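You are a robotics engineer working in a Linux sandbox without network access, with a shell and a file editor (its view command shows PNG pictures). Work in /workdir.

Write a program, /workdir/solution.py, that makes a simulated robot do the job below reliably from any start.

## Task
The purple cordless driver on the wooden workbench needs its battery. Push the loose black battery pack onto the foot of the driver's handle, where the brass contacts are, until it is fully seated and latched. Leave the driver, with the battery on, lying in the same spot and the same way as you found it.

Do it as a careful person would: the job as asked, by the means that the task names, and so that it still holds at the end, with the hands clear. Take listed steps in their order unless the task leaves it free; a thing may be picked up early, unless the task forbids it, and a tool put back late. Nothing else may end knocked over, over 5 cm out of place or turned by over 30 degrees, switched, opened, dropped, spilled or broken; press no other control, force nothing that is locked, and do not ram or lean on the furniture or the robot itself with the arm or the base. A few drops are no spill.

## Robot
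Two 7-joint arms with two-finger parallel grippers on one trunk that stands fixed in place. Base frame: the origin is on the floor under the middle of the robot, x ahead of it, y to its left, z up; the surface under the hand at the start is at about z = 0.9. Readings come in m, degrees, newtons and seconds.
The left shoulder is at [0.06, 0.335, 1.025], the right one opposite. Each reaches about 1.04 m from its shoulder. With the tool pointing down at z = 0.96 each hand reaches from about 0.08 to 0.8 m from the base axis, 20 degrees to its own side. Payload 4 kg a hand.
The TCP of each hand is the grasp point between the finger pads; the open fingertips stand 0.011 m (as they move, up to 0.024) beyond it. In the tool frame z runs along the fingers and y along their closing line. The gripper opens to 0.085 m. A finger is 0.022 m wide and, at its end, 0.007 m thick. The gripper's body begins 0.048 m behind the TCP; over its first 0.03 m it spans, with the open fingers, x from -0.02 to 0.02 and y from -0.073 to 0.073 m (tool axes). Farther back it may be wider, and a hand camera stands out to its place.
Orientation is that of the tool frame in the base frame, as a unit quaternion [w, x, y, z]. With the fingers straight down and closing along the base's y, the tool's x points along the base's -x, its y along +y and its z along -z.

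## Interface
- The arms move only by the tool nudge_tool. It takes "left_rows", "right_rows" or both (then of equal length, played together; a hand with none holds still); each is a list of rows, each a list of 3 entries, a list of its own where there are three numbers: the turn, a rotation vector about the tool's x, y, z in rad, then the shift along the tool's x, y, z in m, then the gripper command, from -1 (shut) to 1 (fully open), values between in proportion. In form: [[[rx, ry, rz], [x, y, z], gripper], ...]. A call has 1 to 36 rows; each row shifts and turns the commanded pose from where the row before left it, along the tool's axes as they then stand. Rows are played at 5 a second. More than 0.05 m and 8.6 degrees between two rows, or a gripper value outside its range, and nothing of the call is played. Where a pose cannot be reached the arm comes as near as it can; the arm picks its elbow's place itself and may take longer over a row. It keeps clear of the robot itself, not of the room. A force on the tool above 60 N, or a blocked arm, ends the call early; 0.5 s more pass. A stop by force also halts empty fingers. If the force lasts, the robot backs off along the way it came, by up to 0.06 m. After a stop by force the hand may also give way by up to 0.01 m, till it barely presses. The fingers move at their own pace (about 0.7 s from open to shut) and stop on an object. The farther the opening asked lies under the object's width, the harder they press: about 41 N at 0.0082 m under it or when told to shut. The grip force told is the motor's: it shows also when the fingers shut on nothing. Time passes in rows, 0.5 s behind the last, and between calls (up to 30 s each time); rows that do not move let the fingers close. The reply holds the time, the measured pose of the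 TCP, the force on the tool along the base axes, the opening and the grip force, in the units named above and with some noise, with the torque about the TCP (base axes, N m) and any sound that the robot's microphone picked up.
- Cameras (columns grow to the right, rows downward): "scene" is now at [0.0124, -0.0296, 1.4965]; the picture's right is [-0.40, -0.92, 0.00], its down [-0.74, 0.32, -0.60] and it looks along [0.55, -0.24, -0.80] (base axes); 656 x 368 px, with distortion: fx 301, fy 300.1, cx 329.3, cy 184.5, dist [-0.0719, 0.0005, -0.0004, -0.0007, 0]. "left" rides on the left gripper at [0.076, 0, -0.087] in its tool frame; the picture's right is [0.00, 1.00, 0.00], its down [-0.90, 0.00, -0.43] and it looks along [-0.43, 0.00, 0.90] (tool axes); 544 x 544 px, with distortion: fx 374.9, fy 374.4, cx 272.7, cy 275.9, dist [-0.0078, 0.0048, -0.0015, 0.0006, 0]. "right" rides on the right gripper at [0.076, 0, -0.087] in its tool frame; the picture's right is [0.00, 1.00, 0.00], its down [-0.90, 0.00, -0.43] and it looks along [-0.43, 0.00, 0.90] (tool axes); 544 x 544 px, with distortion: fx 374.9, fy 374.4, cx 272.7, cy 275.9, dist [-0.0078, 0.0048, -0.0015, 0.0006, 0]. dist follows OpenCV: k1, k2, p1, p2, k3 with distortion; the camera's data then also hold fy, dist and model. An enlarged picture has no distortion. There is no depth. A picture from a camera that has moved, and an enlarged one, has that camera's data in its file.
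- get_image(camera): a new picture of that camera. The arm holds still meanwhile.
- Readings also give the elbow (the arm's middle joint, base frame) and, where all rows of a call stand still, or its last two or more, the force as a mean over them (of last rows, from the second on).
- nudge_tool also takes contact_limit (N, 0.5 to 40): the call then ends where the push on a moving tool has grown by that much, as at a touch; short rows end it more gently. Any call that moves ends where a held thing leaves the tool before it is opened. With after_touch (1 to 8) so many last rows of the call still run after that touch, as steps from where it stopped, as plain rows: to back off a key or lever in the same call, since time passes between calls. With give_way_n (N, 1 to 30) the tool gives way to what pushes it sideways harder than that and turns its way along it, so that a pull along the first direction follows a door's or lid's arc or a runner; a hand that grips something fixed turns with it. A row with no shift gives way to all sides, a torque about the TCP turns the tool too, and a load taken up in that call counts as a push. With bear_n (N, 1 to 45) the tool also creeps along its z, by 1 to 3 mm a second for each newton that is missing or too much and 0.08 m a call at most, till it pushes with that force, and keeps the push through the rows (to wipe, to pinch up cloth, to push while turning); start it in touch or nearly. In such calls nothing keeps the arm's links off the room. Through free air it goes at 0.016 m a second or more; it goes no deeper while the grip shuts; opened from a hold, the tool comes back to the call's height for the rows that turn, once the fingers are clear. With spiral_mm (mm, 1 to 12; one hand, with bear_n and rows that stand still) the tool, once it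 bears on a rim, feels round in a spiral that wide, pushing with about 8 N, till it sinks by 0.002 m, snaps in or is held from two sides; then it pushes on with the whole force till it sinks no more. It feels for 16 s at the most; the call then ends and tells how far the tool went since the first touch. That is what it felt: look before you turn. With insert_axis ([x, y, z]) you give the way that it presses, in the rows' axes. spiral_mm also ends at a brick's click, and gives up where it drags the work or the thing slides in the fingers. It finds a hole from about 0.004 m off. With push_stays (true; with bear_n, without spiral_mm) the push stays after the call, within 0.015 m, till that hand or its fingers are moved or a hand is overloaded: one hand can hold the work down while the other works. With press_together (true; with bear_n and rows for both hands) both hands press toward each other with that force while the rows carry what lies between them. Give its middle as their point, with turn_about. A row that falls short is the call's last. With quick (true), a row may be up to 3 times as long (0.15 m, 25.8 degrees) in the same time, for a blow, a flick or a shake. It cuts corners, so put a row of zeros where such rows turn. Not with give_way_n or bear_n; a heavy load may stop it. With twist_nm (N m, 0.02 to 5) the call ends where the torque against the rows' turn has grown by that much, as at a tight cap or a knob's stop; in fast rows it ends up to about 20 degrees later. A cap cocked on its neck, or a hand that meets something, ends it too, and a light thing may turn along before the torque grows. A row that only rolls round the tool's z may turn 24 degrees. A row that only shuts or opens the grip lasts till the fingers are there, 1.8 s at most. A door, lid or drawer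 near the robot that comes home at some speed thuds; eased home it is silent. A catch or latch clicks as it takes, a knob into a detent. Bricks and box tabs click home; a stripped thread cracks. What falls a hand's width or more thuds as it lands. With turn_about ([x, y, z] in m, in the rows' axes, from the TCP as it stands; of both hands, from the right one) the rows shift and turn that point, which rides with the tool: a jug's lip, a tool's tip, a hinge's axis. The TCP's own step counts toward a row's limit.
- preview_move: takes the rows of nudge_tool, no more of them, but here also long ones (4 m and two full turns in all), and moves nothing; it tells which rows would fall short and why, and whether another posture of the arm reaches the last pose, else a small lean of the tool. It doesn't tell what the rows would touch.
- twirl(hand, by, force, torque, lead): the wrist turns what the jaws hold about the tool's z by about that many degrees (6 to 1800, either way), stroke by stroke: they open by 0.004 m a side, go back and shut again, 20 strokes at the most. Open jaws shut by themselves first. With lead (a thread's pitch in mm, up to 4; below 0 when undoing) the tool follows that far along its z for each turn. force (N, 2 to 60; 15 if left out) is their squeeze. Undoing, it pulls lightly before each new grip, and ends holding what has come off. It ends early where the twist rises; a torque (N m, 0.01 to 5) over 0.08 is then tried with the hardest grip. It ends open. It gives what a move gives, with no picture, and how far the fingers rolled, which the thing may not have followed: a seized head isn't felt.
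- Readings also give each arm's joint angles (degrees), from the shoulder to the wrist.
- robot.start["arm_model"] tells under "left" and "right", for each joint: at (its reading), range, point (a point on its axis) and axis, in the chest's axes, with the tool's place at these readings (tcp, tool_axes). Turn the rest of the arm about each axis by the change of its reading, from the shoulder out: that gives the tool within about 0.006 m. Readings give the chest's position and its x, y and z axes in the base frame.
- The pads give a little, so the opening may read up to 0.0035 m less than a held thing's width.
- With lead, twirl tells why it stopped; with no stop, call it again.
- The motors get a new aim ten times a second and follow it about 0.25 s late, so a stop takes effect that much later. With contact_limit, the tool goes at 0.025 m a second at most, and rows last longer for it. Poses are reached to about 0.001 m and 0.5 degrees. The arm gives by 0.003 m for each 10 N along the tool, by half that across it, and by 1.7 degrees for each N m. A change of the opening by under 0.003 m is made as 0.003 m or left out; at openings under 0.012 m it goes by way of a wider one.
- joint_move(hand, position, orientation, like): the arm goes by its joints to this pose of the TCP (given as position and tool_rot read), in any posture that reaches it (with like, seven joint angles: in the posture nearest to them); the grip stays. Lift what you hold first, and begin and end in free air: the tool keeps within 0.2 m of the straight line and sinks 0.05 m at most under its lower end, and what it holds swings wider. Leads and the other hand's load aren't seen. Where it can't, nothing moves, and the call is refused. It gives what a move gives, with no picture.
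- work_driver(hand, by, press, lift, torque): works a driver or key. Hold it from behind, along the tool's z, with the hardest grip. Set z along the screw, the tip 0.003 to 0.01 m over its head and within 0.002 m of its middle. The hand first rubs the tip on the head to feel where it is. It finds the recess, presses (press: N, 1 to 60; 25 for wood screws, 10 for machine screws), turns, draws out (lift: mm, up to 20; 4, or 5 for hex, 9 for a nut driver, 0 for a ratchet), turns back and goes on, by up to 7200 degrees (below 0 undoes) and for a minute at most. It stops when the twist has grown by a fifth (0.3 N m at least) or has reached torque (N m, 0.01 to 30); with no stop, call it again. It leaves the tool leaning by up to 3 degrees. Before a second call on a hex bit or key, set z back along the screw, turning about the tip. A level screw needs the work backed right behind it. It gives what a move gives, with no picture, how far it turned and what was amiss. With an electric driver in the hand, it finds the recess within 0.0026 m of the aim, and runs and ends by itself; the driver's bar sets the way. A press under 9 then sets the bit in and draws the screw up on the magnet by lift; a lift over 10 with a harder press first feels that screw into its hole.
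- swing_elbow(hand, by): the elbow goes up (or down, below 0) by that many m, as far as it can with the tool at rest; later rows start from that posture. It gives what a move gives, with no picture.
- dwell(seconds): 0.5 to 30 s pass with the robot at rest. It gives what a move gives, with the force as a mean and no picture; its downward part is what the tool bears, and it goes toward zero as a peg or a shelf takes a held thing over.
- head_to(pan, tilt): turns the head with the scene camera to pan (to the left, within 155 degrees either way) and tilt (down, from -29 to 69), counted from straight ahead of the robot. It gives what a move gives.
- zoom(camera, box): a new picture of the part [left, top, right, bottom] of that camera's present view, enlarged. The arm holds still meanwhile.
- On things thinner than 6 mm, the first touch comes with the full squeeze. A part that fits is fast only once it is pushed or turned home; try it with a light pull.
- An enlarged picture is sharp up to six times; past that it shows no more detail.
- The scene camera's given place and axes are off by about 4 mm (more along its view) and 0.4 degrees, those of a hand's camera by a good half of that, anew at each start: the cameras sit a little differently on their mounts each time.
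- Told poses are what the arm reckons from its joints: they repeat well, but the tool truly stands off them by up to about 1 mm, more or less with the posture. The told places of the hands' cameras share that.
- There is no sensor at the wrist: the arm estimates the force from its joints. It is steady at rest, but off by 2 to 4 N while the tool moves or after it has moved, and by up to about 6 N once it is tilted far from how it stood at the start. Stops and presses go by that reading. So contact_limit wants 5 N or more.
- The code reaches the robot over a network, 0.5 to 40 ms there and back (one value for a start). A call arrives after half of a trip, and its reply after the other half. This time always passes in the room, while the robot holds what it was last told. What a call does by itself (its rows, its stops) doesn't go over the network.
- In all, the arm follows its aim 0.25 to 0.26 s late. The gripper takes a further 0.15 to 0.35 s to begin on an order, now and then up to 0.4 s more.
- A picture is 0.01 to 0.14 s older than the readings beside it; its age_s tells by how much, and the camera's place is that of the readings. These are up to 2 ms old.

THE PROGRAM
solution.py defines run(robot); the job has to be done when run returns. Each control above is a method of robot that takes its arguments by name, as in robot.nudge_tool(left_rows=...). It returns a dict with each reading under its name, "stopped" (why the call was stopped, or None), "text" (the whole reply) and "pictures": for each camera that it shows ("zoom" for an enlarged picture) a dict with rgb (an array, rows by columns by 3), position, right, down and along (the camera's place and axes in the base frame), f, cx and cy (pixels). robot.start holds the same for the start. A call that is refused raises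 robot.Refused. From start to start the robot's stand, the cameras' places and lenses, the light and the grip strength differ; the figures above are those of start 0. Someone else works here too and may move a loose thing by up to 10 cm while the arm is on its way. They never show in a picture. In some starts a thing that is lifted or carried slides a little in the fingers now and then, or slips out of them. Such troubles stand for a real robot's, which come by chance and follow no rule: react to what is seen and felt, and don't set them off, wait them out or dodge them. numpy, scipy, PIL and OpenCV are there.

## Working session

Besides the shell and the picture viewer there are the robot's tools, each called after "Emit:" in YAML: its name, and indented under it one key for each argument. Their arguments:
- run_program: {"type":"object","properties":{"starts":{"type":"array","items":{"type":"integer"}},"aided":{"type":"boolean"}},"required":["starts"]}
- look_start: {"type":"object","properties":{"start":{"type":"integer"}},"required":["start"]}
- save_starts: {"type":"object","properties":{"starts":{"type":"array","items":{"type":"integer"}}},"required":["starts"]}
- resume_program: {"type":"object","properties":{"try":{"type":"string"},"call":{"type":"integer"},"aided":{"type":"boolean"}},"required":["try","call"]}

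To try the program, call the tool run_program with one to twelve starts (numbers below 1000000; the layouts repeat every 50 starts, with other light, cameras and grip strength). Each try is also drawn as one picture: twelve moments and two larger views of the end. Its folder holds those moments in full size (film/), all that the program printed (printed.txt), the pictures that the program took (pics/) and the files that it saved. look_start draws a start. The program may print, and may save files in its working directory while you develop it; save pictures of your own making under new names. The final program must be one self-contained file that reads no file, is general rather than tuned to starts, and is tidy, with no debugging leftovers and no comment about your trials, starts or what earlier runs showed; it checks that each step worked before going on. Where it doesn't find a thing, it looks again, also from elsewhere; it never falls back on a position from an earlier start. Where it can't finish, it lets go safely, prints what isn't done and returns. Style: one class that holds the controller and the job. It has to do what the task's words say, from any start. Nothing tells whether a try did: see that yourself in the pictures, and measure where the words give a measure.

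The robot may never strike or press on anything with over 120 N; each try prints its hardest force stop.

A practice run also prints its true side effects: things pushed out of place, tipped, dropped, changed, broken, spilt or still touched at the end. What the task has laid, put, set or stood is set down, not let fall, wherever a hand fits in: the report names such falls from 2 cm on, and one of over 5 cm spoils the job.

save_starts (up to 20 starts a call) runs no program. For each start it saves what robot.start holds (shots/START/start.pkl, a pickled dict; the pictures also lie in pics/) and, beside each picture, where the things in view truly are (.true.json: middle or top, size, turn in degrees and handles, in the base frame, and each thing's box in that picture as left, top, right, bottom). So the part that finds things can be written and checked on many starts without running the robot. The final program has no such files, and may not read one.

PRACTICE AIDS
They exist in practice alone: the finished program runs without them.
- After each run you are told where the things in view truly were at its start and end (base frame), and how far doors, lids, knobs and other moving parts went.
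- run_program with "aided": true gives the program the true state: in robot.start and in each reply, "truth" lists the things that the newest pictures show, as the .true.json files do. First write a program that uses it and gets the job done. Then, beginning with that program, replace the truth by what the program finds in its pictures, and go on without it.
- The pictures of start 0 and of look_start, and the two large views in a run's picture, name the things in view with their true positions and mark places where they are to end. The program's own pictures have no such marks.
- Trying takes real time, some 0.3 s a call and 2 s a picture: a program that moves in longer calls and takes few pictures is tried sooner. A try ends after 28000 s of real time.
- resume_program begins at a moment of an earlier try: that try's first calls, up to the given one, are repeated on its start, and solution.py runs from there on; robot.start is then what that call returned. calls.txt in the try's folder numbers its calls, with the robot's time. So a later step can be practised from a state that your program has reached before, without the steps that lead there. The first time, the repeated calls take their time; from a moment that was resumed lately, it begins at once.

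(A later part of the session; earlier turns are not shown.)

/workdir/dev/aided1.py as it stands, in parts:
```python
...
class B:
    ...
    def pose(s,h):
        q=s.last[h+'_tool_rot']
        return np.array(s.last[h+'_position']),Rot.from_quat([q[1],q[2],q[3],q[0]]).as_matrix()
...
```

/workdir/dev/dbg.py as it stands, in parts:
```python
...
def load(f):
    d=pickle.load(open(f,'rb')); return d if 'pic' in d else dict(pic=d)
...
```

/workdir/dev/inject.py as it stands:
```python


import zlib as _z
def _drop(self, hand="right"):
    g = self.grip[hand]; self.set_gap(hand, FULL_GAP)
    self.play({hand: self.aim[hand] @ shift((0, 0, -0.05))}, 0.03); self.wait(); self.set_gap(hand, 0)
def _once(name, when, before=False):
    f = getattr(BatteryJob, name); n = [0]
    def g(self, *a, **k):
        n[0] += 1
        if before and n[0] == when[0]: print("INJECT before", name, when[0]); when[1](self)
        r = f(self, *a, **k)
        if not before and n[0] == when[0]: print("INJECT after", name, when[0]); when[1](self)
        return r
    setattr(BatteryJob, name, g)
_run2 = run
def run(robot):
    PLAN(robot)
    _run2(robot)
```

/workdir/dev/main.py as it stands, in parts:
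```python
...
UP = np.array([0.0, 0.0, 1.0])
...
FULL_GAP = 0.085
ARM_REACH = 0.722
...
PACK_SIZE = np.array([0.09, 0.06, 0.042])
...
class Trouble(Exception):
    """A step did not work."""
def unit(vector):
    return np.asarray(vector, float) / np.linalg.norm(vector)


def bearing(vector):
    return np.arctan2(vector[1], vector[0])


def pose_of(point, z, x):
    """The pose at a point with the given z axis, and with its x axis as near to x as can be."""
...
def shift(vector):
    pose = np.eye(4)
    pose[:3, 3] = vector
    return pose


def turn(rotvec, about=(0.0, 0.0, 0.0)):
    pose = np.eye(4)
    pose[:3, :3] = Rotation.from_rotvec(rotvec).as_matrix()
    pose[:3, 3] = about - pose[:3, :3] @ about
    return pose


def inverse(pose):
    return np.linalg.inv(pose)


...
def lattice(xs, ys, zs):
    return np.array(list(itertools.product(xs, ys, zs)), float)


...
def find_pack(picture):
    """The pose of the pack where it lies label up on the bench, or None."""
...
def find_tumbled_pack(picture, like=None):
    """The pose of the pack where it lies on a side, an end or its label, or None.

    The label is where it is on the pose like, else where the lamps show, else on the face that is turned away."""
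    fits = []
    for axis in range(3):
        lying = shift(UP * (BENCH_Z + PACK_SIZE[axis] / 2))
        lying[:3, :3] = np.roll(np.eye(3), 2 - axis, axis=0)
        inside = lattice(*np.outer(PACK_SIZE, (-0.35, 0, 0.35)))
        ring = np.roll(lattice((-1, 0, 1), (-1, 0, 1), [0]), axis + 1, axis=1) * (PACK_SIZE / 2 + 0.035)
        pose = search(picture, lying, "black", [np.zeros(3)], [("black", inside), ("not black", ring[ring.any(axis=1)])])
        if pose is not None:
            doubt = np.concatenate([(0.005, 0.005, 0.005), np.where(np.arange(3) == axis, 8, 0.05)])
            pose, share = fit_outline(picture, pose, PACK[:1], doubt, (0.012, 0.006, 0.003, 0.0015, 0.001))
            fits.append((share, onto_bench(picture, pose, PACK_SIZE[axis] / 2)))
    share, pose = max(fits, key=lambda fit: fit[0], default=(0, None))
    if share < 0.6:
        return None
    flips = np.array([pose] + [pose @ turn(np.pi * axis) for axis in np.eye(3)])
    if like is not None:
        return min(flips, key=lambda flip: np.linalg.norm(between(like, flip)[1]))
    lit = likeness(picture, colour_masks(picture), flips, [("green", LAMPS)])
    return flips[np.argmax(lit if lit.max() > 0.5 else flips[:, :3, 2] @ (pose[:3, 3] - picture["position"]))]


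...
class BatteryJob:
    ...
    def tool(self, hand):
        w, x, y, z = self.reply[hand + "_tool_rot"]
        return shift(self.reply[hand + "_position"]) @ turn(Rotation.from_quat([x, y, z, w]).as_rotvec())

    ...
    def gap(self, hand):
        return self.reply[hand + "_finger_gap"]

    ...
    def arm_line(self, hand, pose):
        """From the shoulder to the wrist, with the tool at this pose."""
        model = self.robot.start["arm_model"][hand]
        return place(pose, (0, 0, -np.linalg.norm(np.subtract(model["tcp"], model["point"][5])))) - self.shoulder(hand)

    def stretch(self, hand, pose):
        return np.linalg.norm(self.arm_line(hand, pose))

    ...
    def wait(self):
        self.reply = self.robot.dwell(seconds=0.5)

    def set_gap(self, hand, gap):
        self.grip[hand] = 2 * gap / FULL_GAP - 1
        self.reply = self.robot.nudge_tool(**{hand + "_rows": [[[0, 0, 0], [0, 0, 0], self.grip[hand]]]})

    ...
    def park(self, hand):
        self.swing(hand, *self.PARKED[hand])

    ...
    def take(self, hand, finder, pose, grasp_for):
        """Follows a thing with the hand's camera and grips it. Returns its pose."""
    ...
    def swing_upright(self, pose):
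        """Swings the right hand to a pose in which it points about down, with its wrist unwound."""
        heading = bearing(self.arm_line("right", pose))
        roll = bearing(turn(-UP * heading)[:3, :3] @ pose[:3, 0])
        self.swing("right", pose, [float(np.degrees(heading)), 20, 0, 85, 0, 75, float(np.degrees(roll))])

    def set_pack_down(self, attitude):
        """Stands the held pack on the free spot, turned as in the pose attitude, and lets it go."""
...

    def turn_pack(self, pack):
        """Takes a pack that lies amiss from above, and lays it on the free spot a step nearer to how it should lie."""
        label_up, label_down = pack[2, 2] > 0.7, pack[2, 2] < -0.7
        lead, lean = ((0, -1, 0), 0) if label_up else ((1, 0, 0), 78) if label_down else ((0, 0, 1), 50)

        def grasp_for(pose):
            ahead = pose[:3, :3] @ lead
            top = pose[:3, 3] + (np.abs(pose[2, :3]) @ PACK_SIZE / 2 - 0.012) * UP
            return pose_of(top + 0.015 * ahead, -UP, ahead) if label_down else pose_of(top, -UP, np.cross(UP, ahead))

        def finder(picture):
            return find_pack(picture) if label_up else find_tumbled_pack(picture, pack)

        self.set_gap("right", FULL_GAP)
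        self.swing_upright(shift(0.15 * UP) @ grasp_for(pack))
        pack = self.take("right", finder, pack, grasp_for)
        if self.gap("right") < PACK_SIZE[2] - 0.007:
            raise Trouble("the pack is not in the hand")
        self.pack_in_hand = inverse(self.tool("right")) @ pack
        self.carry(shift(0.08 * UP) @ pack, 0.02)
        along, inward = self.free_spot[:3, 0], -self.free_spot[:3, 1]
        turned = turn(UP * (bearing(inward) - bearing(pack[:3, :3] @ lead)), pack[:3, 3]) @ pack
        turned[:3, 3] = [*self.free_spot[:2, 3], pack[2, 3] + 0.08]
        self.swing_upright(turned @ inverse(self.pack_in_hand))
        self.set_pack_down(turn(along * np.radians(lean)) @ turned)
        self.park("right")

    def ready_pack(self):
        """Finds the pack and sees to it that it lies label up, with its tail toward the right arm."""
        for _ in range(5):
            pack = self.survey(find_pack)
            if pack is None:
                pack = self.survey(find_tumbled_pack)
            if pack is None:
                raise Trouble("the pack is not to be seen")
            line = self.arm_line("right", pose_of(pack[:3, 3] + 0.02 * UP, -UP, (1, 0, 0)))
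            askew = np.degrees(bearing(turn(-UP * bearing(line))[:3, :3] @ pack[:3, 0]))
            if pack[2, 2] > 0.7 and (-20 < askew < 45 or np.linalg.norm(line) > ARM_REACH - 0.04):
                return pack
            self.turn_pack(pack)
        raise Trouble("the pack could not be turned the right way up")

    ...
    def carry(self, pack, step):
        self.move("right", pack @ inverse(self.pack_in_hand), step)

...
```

```bash
cd /workdir && python - <<'E'
import json,glob,os,pickle
import numpy as np
rows=[]
for s in sorted(map(int,os.listdir('shots'))):
    st=pickle.load(open(f'shots/{s}/start.pkl','rb'))
    rows.append((s,st['left_position'],st['right_position'],st['left_joint angles'],st['right_joint angles'],st['left_tool_rot'],st['right_tool_rot']))
L=np.array([r[3] for r in rows]);R=np.array([r[4] for r in rows])
print(len(rows))
np.set_printoptions(precision=2,suppress=True,linewidth=200)
for n,A in (('L',L),('R',R)):
    print(n,'min',A.min(0),'\n  med',np.median(A,0),'\n  max',A.max(0))
for r in rows:
    if abs(np.array(r[3])-np.median(L,0)).max()>45 or abs(np.array(r[4])-np.median(R,0)).max()>45 or r[5]!=[0,0,1,0] or r[6]!=[0,0,1,0]:
        print(r)
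E
```

```text
110
L min [-10.6   0.7 -49.9  63.1  -0.2  87.3 139. ] 
  med [ 21.7   10.55 -14.25  76.     1.85  94.65 145.  ] 
  max [ 37.4  20.9   2.6  83.1  14.7 106.9 155.8]
R min [ -45.6  -28.4  -81.    69.7   -2.3   86.7 -129. ] 
  med [ 25.8    5.6   -2.45  78.85   5.8   96.7  147.75] 
  max [132.8  22.9  88.2  87.6  27.6 109.8 159.1]
(1, [0.4157, 0.1964, 1.1426], [0.3458, -0.1487, 1.206], [-5.9, 11.5, -33.7, 78.0, 6.3, 92.5, 153.0], [31.7, 4.4, -0.5, 72.5, 0.0, 103.0, 147.8], [-0.001, 0.0, 1.0, 0.0], [0.0, 0.0, 1.0, 0.0])
(2, [0.3683, 0.0761, 1.1913], [0.4036, -0.2201, 1.1584], [33.3, 12.9, -8.3, 65.2, 1.9, 102.0, 139.0], [-32.2, 15.3, -67.2, 77.5, 14.1, 96.2, 147.4], [0.0, 0.0, 1.0, 0.0], [0.0, 0.0, 1.0, 0.0])
(3, [0.4417, 0.127, 1.1142], [0.3276, -0.186, 1.2075], [6.9, 19.0, -31.1, 73.8, 9.7, 89.8, 143.4], [34.0, -0.4, 5.8, 77.3, 0.1, 103.2, 151.9], [0.0, 0.0, 1.0, 0.0], [0.0, 0.0, 1.0, -0.001])
(4, [0.3553, 0.1243, 1.2065], [0.4248, -0.1754, 1.1145], [33.0, 7.5, -2.1, 68.9, 0.3, 103.7, 145.0], [-12.9, 16.9, -49.4, 80.0, 12.7, 88.9, 144.4], [0.0, 0.0, 1.0, 0.0], [0.0, 0.0, 1.0, 0.0])
(5, [0.428, 0.1701, 1.1147], [0.3568, -0.1197, 1.167], [-4.7, 15.3, -38.1, 79.4, 9.4, 88.4, 147.3], [35.3, 6.9, 0.2, 76.8, 0.0, 96.2, 144.9], [0.0, 0.0, 1.0, 0.0], [0.001, 0.0, 1.0, 0.001])
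(7, [0.4298, 0.1631, 1.1145], [0.4216, -0.1838, 1.1343], [-10.6, 18.6, -49.9, 78.3, 14.1, 89.5, 142.1], [-11.9, 14.9, -45.8, 77.6, 10.6, 91.8, 147.4], [0.0, 0.0, 1.0, 0.0], [0.0, 0.001, 1.0, 0.001])
(8, [0.3552, 0.1235, 1.1796], [0.325, -0.1898, 1.2283], [34.7, 6.7, 0.0, 74.8, 0.0, 98.5, 145.3], [31.2, -0.1, 3.6, 73.1, 0.0, 107.1, 152.4], [0.0, 0.0, 1.0, 0.0], [-0.001, 0.0, 1.0, -0.001])
(9, [0.4319, 0.157, 1.1345], [0.3285, -0.1843, 1.1905], [5.7, 15.1, -26.6, 74.3, 6.7, 92.1, 148.8], [27.8, -0.5, -0.5, 80.5, 0.0, 100.0, 151.6], [-0.001, 0.0, 1.0, 0.0], [0.0, 0.001, 1.0, 0.0])
(10, [0.4172, 0.1927, 1.1139], [0.3529, -0.1297, 1.1778], [-3.7, 11.6, -31.0, 82.7, 6.0, 87.4, 153.0], [32.0, 6.0, -2.5, 75.9, 0.3, 98.0, 145.6], [0.0, 0.001, 1.0, 0.0], [0.0, 0.0, 1.0, 0.0])
(11, [0.4157, 0.1961, 1.1145], [0.3576, -0.119, 1.1687], [-4.3, 11.1, -30.9, 83.1, 5.7, 87.3, 153.6], [34.4, 7.2, -1.0, 76.2, 0.2, 96.6, 144.6], [0.0, 0.001, 1.0, 0.0], [0.0, 0.001, 1.0, 0.0])
(12, [0.3635, 0.0947, 1.1921], [0.3806, -0.2576, 1.1516], [31.5, 10.7, -8.1, 67.8, 1.5, 101.7, 140.8], [123.3, -28.4, 72.7, 86.7, 27.6, 101.0, 132.9], [-0.001, 0.0, 1.0, 0.001], [0.0, 0.0, 1.0, 0.001])
(13, [0.3638, 0.0978, 1.1623], [0.4196, -0.1872, 1.1141], [37.1, 9.4, -0.1, 74.7, 0.0, 95.7, 142.8], [-20.3, 17.6, -58.0, 81.5, 14.9, 89.1, 143.3], [0.001, 0.0, 1.0, 0.0], [0.0, 0.0, 1.0, 0.0])
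(14, [0.4341, 0.1514, 1.114], [0.4288, -0.166, 1.1146], [-7.5, 19.7, -48.5, 76.7, 14.7, 90.0, 140.7], [-2.5, 15.4, -35.9, 78.9, 9.0, 88.5, 147.2], [0.0, 0.0, 1.0, 0.0], [0.0, 0.001, 1.0, 0.0])
(16, [0.3411, 0.1595, 1.2146], [0.3351, -0.1711, 1.2144], [29.4, 3.3, -1.7, 72.1, 0.1, 104.5, 148.9], [29.1, 1.9, -0.7, 73.7, 0.1, 104.5, 150.0], [0.0, 0.0, 1.0, 0.0], [0.0, 0.002, 1.0, 0.0])
(17, [0.436, 0.149, 1.1145], [0.3983, -0.2292, 1.1645], [2.3, 17.0, -33.1, 76.6, 9.2, 89.1, 145.6], [131.2, -21.3, 87.6, 80.6, 21.5, 99.6, 140.0], [0.0, 0.0, 1.0, 0.0], [0.0, 0.0, 1.0, 0.0])
(18, [0.3674, 0.0809, 1.2041], [0.4134, -0.2019, 1.1151], [35.1, 12.6, -5.2, 63.1, 1.1, 104.2, 140.2], [-27.1, 17.5, -64.3, 83.2, 15.8, 89.0, 143.6], [0.001, 0.001, 1.0, -0.001], [0.001, 0.001, 1.0, -0.001])
(19, [0.3528, 0.1303, 1.1898], [0.3353, -0.1702, 1.2036], [20.9, 6.7, -15.7, 73.2, 1.9, 100.2, 143.8], [28.5, 1.6, -1.4, 75.9, 0.0, 102.5, 150.0], [0.001, 0.0, 1.0, 0.0], [0.0, 0.0, 1.0, 0.0])
(20, [0.3319, 0.177, 1.2071], [0.333, -0.1748, 1.1901], [30.0, 0.7, 0.9, 76.2, 0.0, 103.1, 150.9], [31.1, 0.6, 1.7, 79.5, 0.0, 99.9, 150.6], [0.0, 0.0, 1.0, 0.0], [0.0, 0.0, 1.0, -0.001])
(21, [0.4272, 0.1698, 1.1524], [0.3443, -0.152, 1.1995], [-1.1, 14.6, -33.9, 72.6, 8.0, 95.0, 148.9], [31.1, 3.9, -0.8, 74.3, 0.1, 101.9, 148.1], [0.001, 0.0, 1.0, -0.002], [0.0, 0.0, 1.0, 0.0])
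(22, [0.45, 0.0953, 1.1147], [0.3115, -0.2122, 1.2413], [17.8, 20.9, -20.7, 69.4, 7.2, 90.8, 142.9], [82.8, -6.2, 50.0, 74.1, 5.0, 109.8, 148.6], [0.0, 0.0, 1.0, 0.0], [0.0, 0.001, 1.0, 0.0])
(23, [0.3506, 0.1365, 1.165], [0.4192, -0.1895, 1.1145], [27.3, 5.1, -6.9, 79.3, 0.6, 95.5, 145.9], [-20.7, 17.3, -57.8, 81.7, 14.5, 88.9, 143.8], [0.0, 0.001, 1.0, 0.0], [0.0, 0.001, 1.0, 0.0])
(24, [0.4284, 0.1669, 1.1145], [0.3438, -0.1526, 1.1743], [3.9, 13.9, -26.4, 79.4, 6.2, 88.0, 150.2], [31.0, 3.1, -0.8, 79.8, 0.1, 97.1, 148.2], [0.0, 0.001, 1.0, 0.0], [0.0, 0.0, 1.0, 0.0])
(25, [0.3386, 0.1642, 1.1815], [0.418, -0.19, 1.1142], [30.8, 1.8, 0.3, 79.9, 0.0, 98.3, 149.5], [-20.8, 17.1, -57.7, 81.8, 14.4, 88.9, 144.1], [0.0, 0.001, 1.0, 0.0], [-0.001, -0.001, 1.0, 0.0])
(27, [0.3683, 0.0761, 1.1685], [0.4028, -0.2217, 1.1359], [33.2, 12.4, -8.1, 70.1, 1.8, 97.6, 139.0], [-37.3, 18.8, -76.5, 81.9, 18.3, 93.3, 142.7], [0.0, 0.0, 1.0, 0.0], [0.0, 0.0, 1.0, 0.0])
(28, [0.3681, 0.0772, 1.1889], [0.4194, -0.1896, 1.115], [33.5, 12.7, -7.9, 65.9, 1.7, 101.5, 139.2], [6.5, 10.7, -18.3, 82.6, 3.3, 87.2, 155.2], [0.0, 0.0, 1.0, -0.001], [0.002, 0.001, 1.0, 0.001])
(29, [0.4216, 0.1834, 1.1139], [0.4232, -0.1797, 1.1483], [5.8, 11.6, -20.4, 81.7, 3.9, 87.5, 153.9], [-8.0, 14.7, -41.7, 74.5, 9.7, 94.4, 148.1], [-0.001, -0.001, 1.0, -0.001], [0.0, 0.0, 1.0, 0.0])
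(35, [0.3599, 0.1095, 1.1979], [0.3127, -0.2085, 1.2269], [30.7, 9.1, -6.8, 68.7, 1.1, 102.2, 142.8], [85.2, -6.9, 51.0, 77.1, 5.6, 107.2, 147.5], [0.0, 0.0, 1.0, 0.0], [0.0, -0.002, 1.0, 0.0])
(36, [0.4461, 0.1116, 1.1146], [0.4115, -0.2049, 1.1145], [12.1, 20.0, -26.3, 71.6, 8.7, 90.3, 142.9], [-19.7, 13.1, -50.0, 83.9, 10.0, 87.6, 150.0], [0.0, 0.0, 1.0, 0.0], [0.0, 0.0, 1.0, 0.0])
(37, [0.4273, 0.1697, 1.1143], [0.318, -0.2007, 1.2156], [3.6, 13.7, -26.2, 79.7, 6.0, 88.0, 150.6], [86.5, -5.9, 53.0, 78.6, 4.9, 105.0, 147.7], [0.0, 0.001, 1.0, 0.0], [-0.001, 0.0, 1.0, 0.0])
(38, [0.3612, 0.1044, 1.1469], [0.4185, -0.1903, 1.1466], [36.1, 8.5, -0.6, 78.6, 0.1, 92.9, 143.3], [-12.1, 13.9, -44.6, 76.1, 9.7, 93.9, 149.0], [0.0, 0.001, 1.0, 0.0], [-0.001, 0.0, 1.0, 0.0])
(39, [0.4451, 0.1146, 1.115], [0.3891, -0.2434, 1.1867], [13.0, 19.3, -24.2, 72.2, 7.7, 90.0, 144.1], [-43.5, 15.8, -79.2, 75.0, 15.9, 101.5, 147.9], [0.0, 0.0, 1.0, -0.001], [0.001, 0.0, 1.0, -0.001])
(41, [0.347, 0.1459, 1.1979], [0.333, -0.1739, 1.1867], [31.6, 4.5, -1.0, 73.9, 0.1, 101.6, 147.4], [31.0, 0.6, 1.5, 80.1, 0.0, 99.3, 150.5], [0.0, 0.0, 1.0, 0.0], [0.0, 0.0, 1.0, -0.001])
(42, [0.4239, 0.1791, 1.1143], [0.4198, -0.188, 1.1351], [-6.9, 14.4, -39.1, 80.6, 9.1, 88.1, 148.5], [-11.8, 14.1, -44.4, 78.0, 9.8, 91.7, 148.6], [0.0, 0.0, 1.0, 0.001], [0.0, 0.0, 1.0, 0.0])
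(43, [0.3599, 0.1101, 1.1716], [0.3214, -0.1959, 1.2139], [32.5, 8.3, -4.4, 74.5, 0.7, 97.2, 143.3], [55.3, -2.5, 26.8, 77.9, 1.2, 104.3, 151.7], [0.001, 0.001, 1.0, 0.0], [0.0, 0.0, 1.0, 0.0])
(45, [0.3509, 0.136, 1.1713], [0.3231, -0.1921, 1.2045], [27.6, 5.3, -6.7, 78.0, 0.7, 96.7, 145.9], [46.8, -2.0, 18.5, 79.2, 0.6, 102.6, 151.9], [0.001, 0.002, 1.0, 0.0], [0.0, -0.001, 1.0, 0.0])
(46, [0.3511, 0.1352, 1.2038], [0.4223, -0.1828, 1.1148], [26.7, 6.2, -8.2, 71.0, 0.9, 102.8, 145.4], [-17.2, 17.2, -54.2, 80.8, 13.8, 88.9, 143.9], [0.0, 0.0, 1.0, 0.0], [0.0, 0.001, 1.0, 0.001])
(47, [0.4309, 0.1602, 1.1146], [0.3238, -0.1922, 1.2192], [-2.1, 16.2, -36.8, 78.2, 9.6, 88.7, 146.2], [38.4, -1.2, 10.8, 75.8, 0.2, 105.2, 152.4], [0.0, 0.0, 1.0, 0.0], [0.001, 0.0, 1.0, 0.001])
(48, [0.3599, 0.1088, 1.1458], [0.4058, -0.2154, 1.1148], [35.2, 8.0, -1.2, 79.5, 0.1, 92.5, 143.7], [1.7, 7.8, -19.3, 86.0, 2.6, 86.7, 159.1], [0.0, 0.0, 1.0, 0.0], [0.0, -0.001, 1.0, 0.0])
(49, [0.3454, 0.1474, 1.1782], [0.4263, -0.1721, 1.1144], [31.9, 3.8, -0.6, 78.4, 0.1, 97.9, 147.7], [-2.5, 14.5, -34.4, 79.8, 8.1, 88.2, 148.7], [0.0, 0.001, 1.0, 0.0], [0.0, 0.0, 1.0, 0.0])
(457, [0.3481, 0.1414, 1.1599], [0.2903, -0.5934, 1.1709], [15.2, 4.8, -20.0, 80.9, 1.7, 94.3, 145.1], [-32.3, 4.9, 18.9, 78.7, -1.6, 96.7, -129.0], [0.002, 0.001, 1.0, -0.001], [0.0, 0.0, 1.0, 0.0])
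(700, [0.4203, 0.1874, 1.1494], [0.4102, -0.2066, 1.1465], [6.7, 11.2, -19.0, 75.7, 3.6, 93.9, 154.8], [-26.6, 15.9, -62.8, 78.1, 14.3, 94.4, 145.9], [-0.001, -0.001, 1.0, 0.001], [0.0, 0.0, 1.0, -0.001])
(701, [0.3493, 0.1396, 1.159], [0.3402, -0.1609, 1.2129], [9.5, 5.7, -26.8, 80.5, 2.5, 94.4, 143.9], [31.9, 3.1, 1.1, 72.6, 0.0, 104.3, 149.2], [0.0, -0.001, 1.0, -0.001], [0.0, 0.0, 1.0, 0.0])
(702, [0.4408, 0.1301, 1.1145], [0.3175, -0.202, 1.2091], [11.5, 17.5, -23.3, 74.5, 7.0, 89.3, 146.0], [85.7, -6.5, 51.9, 80.2, 5.2, 103.8, 147.2], [0.001, 0.0, 1.0, 0.001], [0.0, 0.0, 1.0, 0.0])
(703, [0.3554, 0.1228, 1.2044], [0.3993, -0.2276, 1.148], [33.1, 7.6, -2.1, 69.2, 0.3, 103.2, 144.9], [-28.6, 10.7, -55.7, 80.7, 8.8, 93.1, 153.9], [0.0, 0.0, 1.0, 0.0], [0.001, 0.0, 1.0, 0.001])
(704, [0.431, 0.16, 1.1148], [0.3473, -0.1445, 1.2086], [0.1, 15.6, -33.5, 78.2, 8.6, 88.6, 147.2], [32.6, 5.0, 0.0, 71.3, 0.0, 103.7, 147.3], [0.001, 0.001, 1.0, 0.0], [0.0, 0.0, 1.0, 0.0])
(705, [0.3592, 0.1113, 1.1604], [0.3356, -0.1701, 1.2093], [22.5, 8.6, -16.4, 76.6, 2.4, 95.2, 141.4], [28.5, 2.0, -1.5, 74.5, 0.1, 103.7, 150.1], [0.0, 0.0, 1.0, 0.0], [-0.001, -0.001, 1.0, -0.001])
(706, [0.4257, 0.1736, 1.1523], [0.3567, -0.1205, 1.1687], [1.2, 13.7, -29.7, 73.2, 6.8, 94.8, 150.4], [35.4, 7.0, 0.3, 76.5, 0.0, 96.5, 144.8], [0.001, 0.0, 1.0, 0.0], [0.0, 0.001, 1.0, -0.001])
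(707, [0.3506, 0.1357, 1.166], [0.3352, -0.1702, 1.173], [20.5, 5.7, -15.0, 78.7, 1.5, 96.0, 144.7], [25.1, 1.0, -4.9, 82.3, 0.1, 96.7, 150.0], [-0.001, 0.0, 1.0, 0.001], [0.0, 0.0, 1.0, 0.0])
(708, [0.4258, 0.1737, 1.1144], [0.4196, -0.1882, 1.1145], [-5.6, 14.9, -38.4, 80.0, 9.2, 88.2, 147.8], [-15.3, 15.1, -48.9, 81.7, 11.4, 88.2, 147.0], [0.0, 0.0, 1.0, 0.0], [0.001, 0.0, 1.0, 0.0])
(709, [0.3489, 0.1405, 1.1634], [0.3297, -0.1821, 1.1862], [26.7, 4.6, -7.1, 80.2, 0.6, 95.2, 146.3], [28.2, -0.4, -0.3, 81.2, 0.0, 99.1, 151.4], [0.0, 0.0, 1.0, 0.0], [0.001, 0.001, 1.0, 0.0])
(710, [0.4404, 0.1326, 1.1374], [0.4039, -0.2194, 1.1145], [8.2, 18.0, -28.5, 70.3, 8.6, 93.7, 145.0], [-38.2, 22.1, -80.9, 85.4, 21.8, 90.8, 138.4], [0.0, 0.0, 1.0, 0.0], [0.0, 0.0, 1.0, 0.0])
(712, [0.3516, 0.1325, 1.1655], [0.2905, -0.5935, 1.1723], [19.9, 6.1, -16.0, 78.3, 1.6, 95.9, 144.3], [-30.0, 4.9, 21.6, 78.4, -1.8, 97.0, -128.8], [-0.002, 0.0, 1.0, 0.0], [0.0, 0.0, 1.0, 0.0])
(713, [0.3637, 0.0963, 1.1376], [0.3118, -0.2104, 1.2298], [36.2, 9.5, -1.5, 79.2, 0.3, 91.3, 142.4], [103.7, -11.7, 61.0, 76.8, 10.8, 108.6, 140.3], [0.001, 0.001, 1.0, 0.0], [0.0, 0.0, 1.0, 0.0])
(714, [0.4341, 0.1514, 1.1424], [0.3219, -0.1952, 1.1953], [-1.9, 17.8, -40.1, 71.8, 11.4, 94.3, 144.0], [26.7, -1.9, -0.2, 81.1, 0.0, 100.8, 153.0], [0.0, 0.0, 1.0, 0.0], [0.0, 0.001, 1.0, 0.0])
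(715, [0.352, 0.1326, 1.1897], [0.3534, -0.1299, 1.1847], [34.7, 6.0, 1.0, 73.8, -0.1, 100.4, 146.2], [32.1, 6.2, -2.4, 74.5, 0.3, 99.3, 145.6], [-0.001, 0.0, 1.0, 0.001], [0.001, 0.0, 1.0, 0.0])
(716, [0.426, 0.1716, 1.1148], [0.3355, -0.1695, 1.1917], [-5.4, 15.0, -38.6, 79.8, 9.3, 88.3, 147.7], [29.5, 1.4, -0.5, 78.4, 0.0, 100.3, 150.1], [0.001, 0.002, 1.0, -0.001], [-0.001, -0.001, 1.0, -0.001])
(717, [0.4265, 0.1713, 1.14], [0.4007, -0.2259, 1.167], [8.5, 12.8, -19.5, 75.4, 4.2, 92.5, 152.6], [-26.3, 11.1, -54.3, 76.7, 9.0, 96.7, 153.4], [0.0, 0.0, 1.0, 0.0], [0.0, 0.002, 1.0, 0.0])
(718, [0.4371, 0.141, 1.1139], [0.3439, -0.1521, 1.1692], [3.3, 17.8, -33.3, 75.7, 9.7, 89.3, 144.5], [15.6, 3.7, -17.7, 80.2, 1.2, 96.2, 146.8], [-0.001, 0.0, 1.0, 0.0], [0.0, 0.0, 1.0, 0.0])
(720, [0.4321, 0.1576, 1.115], [0.3562, -0.12, 1.187], [0.6, 16.1, -33.8, 77.7, 9.1, 88.9, 146.3], [34.4, 7.3, -0.9, 72.8, 0.1, 99.9, 144.8], [0.001, -0.002, 1.0, 0.002], [0.0, -0.001, 1.0, 0.0])
(721, [0.3542, 0.1275, 1.1868], [0.4124, -0.2033, 1.1147], [33.9, 6.5, -0.5, 73.8, 0.1, 99.8, 145.5], [-26.3, 16.4, -61.6, 83.5, 14.3, 88.6, 145.3], [0.0, -0.001, 1.0, 0.0], [0.0, 0.0, 1.0, 0.001])
(722, [0.3641, 0.0959, 1.155], [0.3431, -0.154, 1.189], [36.8, 9.7, -0.8, 75.8, 0.2, 94.6, 142.4], [30.8, 3.3, -0.8, 76.9, 0.0, 99.9, 148.4], [0.0, -0.001, 1.0, 0.0], [0.0, 0.0, 1.0, 0.0])
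(723, [0.448, 0.1045, 1.1155], [0.4075, -0.2123, 1.1473], [13.0, 20.7, -26.5, 70.5, 9.0, 90.7, 142.1], [-29.0, 15.4, -64.2, 78.8, 14.0, 94.2, 146.7], [0.001, 0.0, 1.0, -0.001], [0.001, 0.0, 1.0, 0.0])
(724, [0.3631, 0.0972, 1.1428], [0.3939, -0.2367, 1.1507], [37.3, 9.4, 0.0, 78.4, 0.0, 92.3, 142.8], [-41.8, 15.3, -75.4, 81.1, 14.8, 94.8, 148.2], [-0.001, 0.001, 1.0, 0.0], [0.0, 0.0, 1.0, 0.0])
(725, [0.4134, 0.2009, 1.1564], [0.421, -0.1849, 1.156], [-5.3, 10.7, -32.1, 76.1, 5.7, 94.7, 154.2], [0.2, 12.4, -28.6, 73.9, 5.9, 95.2, 152.3], [0.001, 0.0, 1.0, 0.0], [0.0, 0.0, 1.0, 0.0])
(726, [0.3327, 0.1751, 1.2273], [0.3499, -0.1378, 1.1881], [29.4, 1.7, 0.1, 71.4, 0.0, 106.9, 150.7], [32.9, 5.2, -0.5, 74.9, 0.0, 99.9, 146.6], [0.0, 0.001, 1.0, 0.0], [0.0, 0.0, 1.0, 0.0])
(727, [0.3611, 0.1052, 1.1442], [0.3188, -0.1995, 1.1928], [34.2, 8.5, -2.8, 79.2, 0.4, 92.3, 143.1], [26.7, -2.6, 0.2, 82.1, 0.0, 100.5, 153.4], [0.0, 0.001, 1.0, 0.0], [0.0, 0.0, 1.0, 0.0])
(728, [0.35, 0.1369, 1.1791], [0.4205, -0.186, 1.156], [26.6, 5.3, -7.8, 76.6, 0.7, 98.1, 145.8], [0.0, 12.2, -28.6, 74.1, 5.8, 95.1, 152.5], [0.0, 0.001, 1.0, 0.0], [0.0, 0.0, 1.0, 0.0])
(729, [0.3451, 0.1489, 1.17], [0.3992, -0.2283, 1.1788], [30.5, 3.5, -1.8, 80.2, 0.1, 96.3, 147.8], [132.6, -21.3, 87.9, 77.6, 21.8, 102.2, 140.0], [0.0, 0.001, 1.0, 0.0], [0.001, 0.0, 1.0, 0.001])
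(730, [0.439, 0.1348, 1.1152], [0.3407, -0.1598, 1.1858], [-0.1, 19.6, -40.5, 74.8, 12.6, 89.9, 141.4], [30.4, 2.5, -0.7, 78.3, 0.0, 99.2, 148.9], [0.001, 0.001, 1.0, -0.001], [0.0, 0.001, 1.0, 0.0])
(731, [0.3603, 0.1086, 1.1614], [0.3965, -0.234, 1.1591], [34.1, 8.3, -2.6, 76.3, 0.4, 95.4, 143.4], [128.8, -20.8, 86.7, 82.2, 21.0, 98.4, 140.8], [0.0, 0.0, 1.0, 0.0], [0.0, 0.002, 1.0, 0.001])
(732, [0.4356, 0.1478, 1.1148], [0.3936, -0.2379, 1.1407], [0.1, 17.6, -36.8, 76.5, 10.5, 89.2, 144.3], [-42.6, 15.2, -75.6, 83.1, 14.7, 92.9, 148.3], [0.001, 0.0, 1.0, 0.0], [0.0, 0.0, 1.0, 0.0])
(733, [0.4452, 0.1175, 1.1368], [0.3499, -0.1381, 1.1613], [13.2, 19.1, -23.9, 68.4, 7.6, 93.9, 144.6], [26.5, 4.9, -7.7, 80.2, 0.7, 94.9, 145.9], [0.001, 0.0, 1.0, -0.001], [0.0, 0.0, 1.0, 0.0])
(734, [0.3598, 0.1097, 1.1621], [0.4028, -0.2216, 1.1148], [35.8, 8.1, -0.3, 76.4, 0.0, 95.5, 143.9], [-24.3, 10.8, -50.9, 86.0, 8.4, 87.1, 153.5], [0.0, 0.001, 1.0, 0.0], [0.001, 0.0, 1.0, 0.0])
(735, [0.4255, 0.1733, 1.1145], [0.3305, -0.1806, 1.1925], [-5.5, 14.9, -38.4, 80.0, 9.2, 88.3, 147.8], [28.4, 0.0, -0.3, 79.6, 0.0, 100.4, 151.2], [0.0, 0.001, 1.0, 0.0], [-0.001, 0.001, 1.0, -0.001])
(736, [0.3512, 0.1355, 1.1568], [0.4099, -0.2074, 1.143], [9.8, 6.3, -27.4, 80.2, 2.9, 94.1, 143.2], [-26.9, 15.8, -62.6, 78.8, 14.1, 93.7, 146.1], [0.0, 0.0, 1.0, 0.0], [0.0, 0.0, 1.0, -0.001])
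(737, [0.3621, 0.1023, 1.1988], [0.4182, -0.1902, 1.114], [32.7, 10.0, -5.3, 67.4, 0.9, 102.7, 142.3], [-20.8, 17.1, -57.7, 81.9, 14.4, 88.9, 144.1], [0.0, 0.001, 1.0, 0.0], [0.0, 0.0, 1.0, 0.0])
(738, [0.4245, 0.1767, 1.1151], [0.3914, -0.2415, 1.1756], [8.8, 12.0, -17.9, 80.9, 3.7, 87.6, 153.6], [126.3, -19.6, 85.6, 80.0, 19.9, 100.8, 142.9], [0.001, 0.0, 1.0, 0.0], [0.001, 0.0, 1.0, 0.0])
(739, [0.3572, 0.1183, 1.1699], [0.4172, -0.1936, 1.1368], [33.8, 7.3, -1.8, 75.9, 0.2, 96.8, 144.5], [-13.1, 13.4, -44.6, 78.5, 9.4, 91.8, 149.6], [0.0, 0.0, 1.0, 0.0], [0.001, 0.0, 1.0, 0.0])
(752, [0.3666, 0.0828, 1.1856], [0.4005, -0.225, 1.1649], [35.8, 11.8, -3.9, 67.6, 0.8, 100.7, 140.6], [132.8, -21.8, 88.2, 80.0, 21.9, 99.8, 139.2], [0.0, 0.001, 1.0, 0.0], [0.0, 0.001, 1.0, 0.002])
(762, [0.4375, 0.1395, 1.1142], [0.312, -0.2104, 1.2075], [3.0, 18.1, -34.4, 75.5, 10.1, 89.5, 144.0], [55.2, -5.0, 26.4, 81.1, 2.3, 103.3, 151.7], [0.0, 0.001, 1.0, 0.0], [0.001, 0.0, 1.0, 0.0])
(767, [0.4314, 0.1606, 1.1142], [0.3176, -0.2022, 1.2101], [-2.1, 16.3, -36.8, 78.2, 9.7, 88.7, 146.2], [83.2, -6.1, 50.1, 80.0, 4.7, 103.9, 147.9], [0.0, 0.0, 1.0, 0.0], [0.0, 0.001, 1.0, 0.0])
(802, [0.363, 0.099, 1.2002], [0.3887, -0.2457, 1.1489], [32.6, 10.4, -6.0, 66.6, 1.1, 103.0, 141.8], [-45.6, 13.6, -75.9, 82.5, 13.2, 94.0, 151.0], [0.0, 0.0, 1.0, -0.001], [0.0, 0.0, 1.0, 0.0])
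(807, [0.4318, 0.1585, 1.1142], [0.4209, -0.1848, 1.114], [-2.5, 16.6, -37.9, 77.9, 10.1, 88.8, 145.6], [-19.8, 18.1, -58.2, 81.2, 15.2, 89.1, 142.8], [0.0, 0.0, 1.0, -0.001], [0.0, 0.0, 1.0, 0.001])
(812, [0.433, 0.1552, 1.1352], [0.4012, -0.2253, 1.1516], [7.2, 15.1, -24.7, 74.0, 6.3, 92.2, 149.1], [-37.1, 17.2, -74.4, 79.4, 16.6, 95.6, 145.1], [0.0, 0.0, 1.0, 0.0], [0.0, 0.001, 1.0, 0.0])
(817, [0.364, 0.0974, 1.1767], [0.2909, -0.5933, 1.1733], [37.4, 9.8, 0.2, 71.6, 0.0, 98.6, 142.8], [-25.0, 5.0, 27.2, 78.4, -2.3, 97.2, -128.1], [0.0, 0.0, 1.0, 0.0], [0.0, 0.0, 1.0, 0.0])
(852, [0.3559, 0.1217, 1.1852], [0.4082, -0.2118, 1.1148], [34.6, 7.1, -0.4, 73.3, 0.0, 99.6, 145.0], [-28.4, 15.0, -61.4, 84.6, 13.1, 88.1, 147.4], [0.0, 0.0, 1.0, 0.0], [0.001, 0.0, 1.0, 0.0])
(857, [0.3599, 0.1112, 1.1433], [0.3306, -0.179, 1.2107], [24.7, 8.3, -13.5, 79.9, 1.9, 91.9, 142.0], [27.7, 0.7, -1.3, 75.6, 0.1, 103.8, 151.1], [0.0, 0.0, 1.0, -0.001], [0.0, 0.0, 1.0, 0.0])
(862, [0.3601, 0.1088, 1.1488], [0.328, -0.1833, 1.2162], [36.3, 8.0, 0.2, 79.0, -0.1, 93.0, 144.0], [32.2, 0.2, 3.8, 75.1, 0.0, 104.8, 151.6], [0.0, 0.001, 1.0, -0.001], [0.0, 0.0, 1.0, 0.0])
(867, [0.3663, 0.0858, 1.1862], [0.4063, -0.2161, 1.1145], [33.9, 11.5, -6.1, 67.8, 1.2, 100.7, 140.4], [-37.1, 22.9, -81.0, 84.9, 22.6, 91.2, 137.3], [0.0, 0.0, 1.0, 0.0], [0.0, 0.0, 1.0, 0.0])
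(902, [0.4348, 0.1502, 1.1144], [0.391, -0.2414, 1.1855], [-0.3, 17.4, -36.7, 76.8, 10.3, 89.1, 144.7], [127.1, -19.4, 85.8, 78.0, 20.1, 102.6, 142.9], [0.0, 0.0, 1.0, 0.0], [0.002, 0.001, 1.0, -0.001])
(907, [0.349, 0.1396, 1.1796], [0.4122, -0.2032, 1.1375], [33.1, 4.8, -0.1, 77.0, 0.0, 98.3, 146.9], [-25.1, 16.1, -61.0, 79.2, 14.0, 92.8, 145.7], [0.0, 0.0, 1.0, 0.0], [-0.001, 0.001, 1.0, 0.0])
(912, [0.4413, 0.1284, 1.1353], [0.3825, -0.2559, 1.1905], [9.6, 18.3, -27.2, 70.2, 8.3, 93.4, 144.9], [123.1, -22.5, 78.1, 78.6, 22.8, 105.0, 140.2], [0.0, 0.0, 1.0, 0.0], [0.0, 0.001, 1.0, 0.0])
(917, [0.3472, 0.1454, 1.1913], [0.4006, -0.2259, 1.1146], [34.8, 4.4, 2.6, 75.3, -0.2, 100.5, 147.7], [-25.6, 10.2, -51.0, 86.6, 7.8, 86.8, 154.6], [-0.001, 0.0, 1.0, 0.001], [0.001, 0.0, 1.0, 0.001])
(952, [0.4247, 0.1768, 1.1506], [0.4093, -0.2088, 1.1659], [-2.4, 14.0, -34.1, 73.7, 7.8, 94.7, 149.8], [-15.6, 11.6, -44.7, 74.9, 8.2, 96.7, 152.6], [0.0, 0.001, 1.0, 0.0], [0.0, 0.0, 1.0, 0.0])
(957, [0.4351, 0.1481, 1.1144], [0.4205, -0.1865, 1.1145], [2.3, 17.0, -33.2, 76.6, 9.2, 89.0, 145.5], [-14.8, 15.3, -48.8, 81.4, 11.5, 88.3, 146.7], [0.0, 0.0, 1.0, 0.0], [0.0, 0.0, 1.0, 0.001])
(967, [0.3621, 0.1008, 1.1794], [0.3913, -0.2409, 1.1357], [27.6, 9.9, -12.1, 71.3, 2.1, 99.0, 140.9], [124.4, -20.3, 85.3, 87.6, 20.2, 93.9, 142.0], [0.0, 0.0, 1.0, 0.0], [0.0, 0.001, 1.0, 0.0])
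(1234, [0.3568, 0.1168, 1.1626], [0.4206, -0.1856, 1.1499], [25.5, 7.7, -12.0, 77.0, 1.6, 95.6, 142.9], [0.0, 12.1, -28.5, 75.3, 5.8, 94.0, 152.5], [-0.001, 0.001, 1.0, 0.0], [0.0, 0.0, 1.0, 0.0])
(5678, [0.3574, 0.1177, 1.1536], [0.4202, -0.1864, 1.1524], [34.7, 7.1, -0.7, 79.2, 0.1, 93.7, 144.6], [-5.6, 13.1, -36.3, 74.6, 7.7, 94.7, 150.8], [0.0, 0.0, 1.0, 0.0], [-0.001, -0.001, 1.0, 0.0])
(91011, [0.357, 0.1191, 1.1677], [0.422, -0.1827, 1.115], [35.2, 7.0, 0.0, 76.6, 0.0, 96.3, 144.8], [-12.3, 15.2, -46.1, 80.9, 11.0, 88.4, 146.8], [0.0, 0.0, 1.0, 0.0], [0.001, 0.001, 1.0, 0.0])
(500000, [0.4367, 0.1431, 1.1147], [0.4026, -0.2222, 1.1144], [-1.4, 18.7, -40.3, 75.8, 12.0, 89.6, 142.5], [-39.1, 21.5, -80.6, 85.7, 21.1, 90.6, 139.4], [0.0, 0.0, 1.0, 0.0], [-0.001, 0.0, 1.0, 0.001])
(999999, [0.3486, 0.1404, 1.1998], [0.3204, -0.1978, 1.2027], [27.9, 5.3, -6.0, 72.7, 0.5, 102.0, 146.4], [46.7, -2.7, 18.8, 80.3, 0.9, 102.3, 152.1], [0.0, 0.001, 1.0, 0.0], [0.0, 0.001, 1.0, 0.0])
```

```bash
cd /workdir && python - <<'E'
s=open('dev/main.py').read()
def rep(a,b):
    global s
    assert s.count(a)==1,(s.count(a),a)
    s=s.replace(a,b)
a=s.index('    def turn_pack(self, pack):'); b=s.index('    def ready_pack(self):')
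s=s[:a]+'''    @staticmethod
    def tipping(pack):
        """The level direction in the lying pack that has to rise to bring the label up, and by how many degrees."""
        if pack[2, 2] > 0.7:
            return -pack[:3, 1], 0
        return (pack[:3, 0], 78) if pack[2, 2] < -0.7 else (pack[:3, 2], 50)

    def top_grasp(self, pack):
        """A grip on the lying pack from above, leaning as far as the arm's reach asks for."""
        lead = self.tipping(pack)[0]
        top = pack[:3, 3] + (np.abs(pack[2, :3]) @ PACK_SIZE / 2 - 0.012) * UP
        upright = pose_of(top + 0.015 * lead, -UP, lead) if pack[2, 2] < -0.7 else pose_of(top, -UP, np.cross(UP, lead))
        for lean in np.radians(np.arange(0, 41, 4)):
            grasp = turn(lean * unit(np.cross(self.arm_line("right", upright), UP)), top) @ upright
            if self.stretch("right", shift(0.15 * UP) @ grasp) < ARM_REACH:
                break
        return grasp

    def turn_pack(self, pack):
        """Takes a pack that lies amiss from above, and lays it on the free spot a step nearer to how it should lie."""
        def finder(picture):
            seen = find_pack(picture)
            return find_tumbled_pack(picture, pack) if seen is None else seen

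        self.set_gap("right", FULL_GAP)
        self.swing_upright(shift(0.15 * UP) @ self.top_grasp(pack))
        pack = self.take("right", finder, pack, self.top_grasp)
        if self.gap("right") < PACK_SIZE[2] - 0.007:
            raise Trouble("the pack is not in the hand")
        self.pack_in_hand = inverse(self.tool("right")) @ pack
        lead, degrees = self.tipping(pack)
        if self.tool("right")[2, 2] > -0.99:
            degrees = 0
        self.carry(shift(0.08 * UP) @ pack, 0.02)
        along, inward = self.free_spot[:3, 0], -self.free_spot[:3, 1]
        turned = turn(UP * (bearing(inward) - bearing(lead))) @ pack
        turned[:3, 3] = [*self.free_spot[:2, 3], pack[2, 3] + 0.08]
        self.swing_upright(turned @ inverse(self.pack_in_hand))
        self.set_pack_down(turn(along * np.radians(degrees)) @ turned)
        self.park("right")

'''+s[b:]
rep('''    if like is not None:
        return min(flips''','''    if like is not None and abs(like[2, :3] @ pose[2, :3]) > 0.7:
        return min(flips''')
open('dev/main.py','w').write(s)
E
cat > dev/e1.py <<'E'
def _start_no(robot):
    import glob, pickle
    key = (tuple(robot.start["left_joint angles"]), tuple(robot.start["right_joint angles"]))
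    return STARTS.get(key)
def _lay(attitude, dz=0.004):
    def f(self):
        a = attitude(self)
        corners = lattice(*np.outer(PACK_SIZE, (-0.5, 0.5))) @ a[:3, :3].T
        pack = shift(self.free_spot[:3, 3] - a[:3, 3] - (corners[:, 2].min() - dz) * UP) @ a
        self.carry(shift(0.05 * UP) @ pack, 0.02); self.carry(pack, 0.01); _drop(self)
    return f
def _now(self): return self.tool("right") @ self.pack_in_hand
def _low(self):
    self.carry(shift(-0.04 * UP) @ _now(self), 0.02); _drop(self)
def _offset_survey(d, yaw=0):
    f = BatteryJob.ready_pack; n = [0]
    def g(self):
        p = f(self); n[0] += 1
        if n[0] == 1: print("INJECT offset", d); p = shift(d) @ turn(UP * np.radians(yaw), p[:3, 3]) @ p
        return p
    BatteryJob.ready_pack = g
def _bad_foot(d):
    f = BatteryJob.measure_foot; n = [0]
    def g(self):
        f(self); n[0] += 1
        if n[0] == 1: print("INJECT bad foot", d); self.driver_in_hand = self.driver_in_hand @ shift(d)
    BatteryJob.measure_foot = g
def _open_left(self):
    self.set_gap("left", 0.07); self.wait(); self.set_gap("left", 0)
CASES = {
 0: lambda: _once("measure_foot", (1, _drop)),
 1: lambda: _once("carry", (1, _drop)),
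 2: lambda: _once("held_pack", (2, _lay(_now))),
 3: lambda: _once("swing", (3, _drop)),
 4: lambda: _offset_survey((-0.07, -0.07, 0), 20),
 5: lambda: _offset_survey((-0.07, 0.07, 0), -20),
 6: lambda: _once("present_foot", (1, _open_left)),
 7: lambda: _bad_foot((0.004, 0.003, 0)),
 8: lambda: _once("leave_foot", (1, _open_left)),
 9: lambda: _once("line_up", (1, _drop)),
 10: lambda: _once("swing", (4, _drop)),
 11: lambda: _once("held_pack", (2, _drop)),
 12: lambda: _offset_survey((0.03, -0.09, 0), 0),
}
def PLAN(robot):
    CASES[_start_no(robot)]()
E
python - <<'E'
import pickle
d={}
for s in range(13):
    st=pickle.load(open(f'/workdir/shots/{s}/start.pkl','rb'))
    d[(tuple(st["left_joint angles"]),tuple(st["right_joint angles"]))]=s
open('/workdir/dev/e0.py','w').write('STARTS = '+repr(d)+'\n')
E
cat dev/main.py dev/wrap.py dev/inject.py dev/e0.py dev/e1.py > solution.py && python -c "import ast;ast.parse(open('solution.py').read())"
```

```text
(no output)
```

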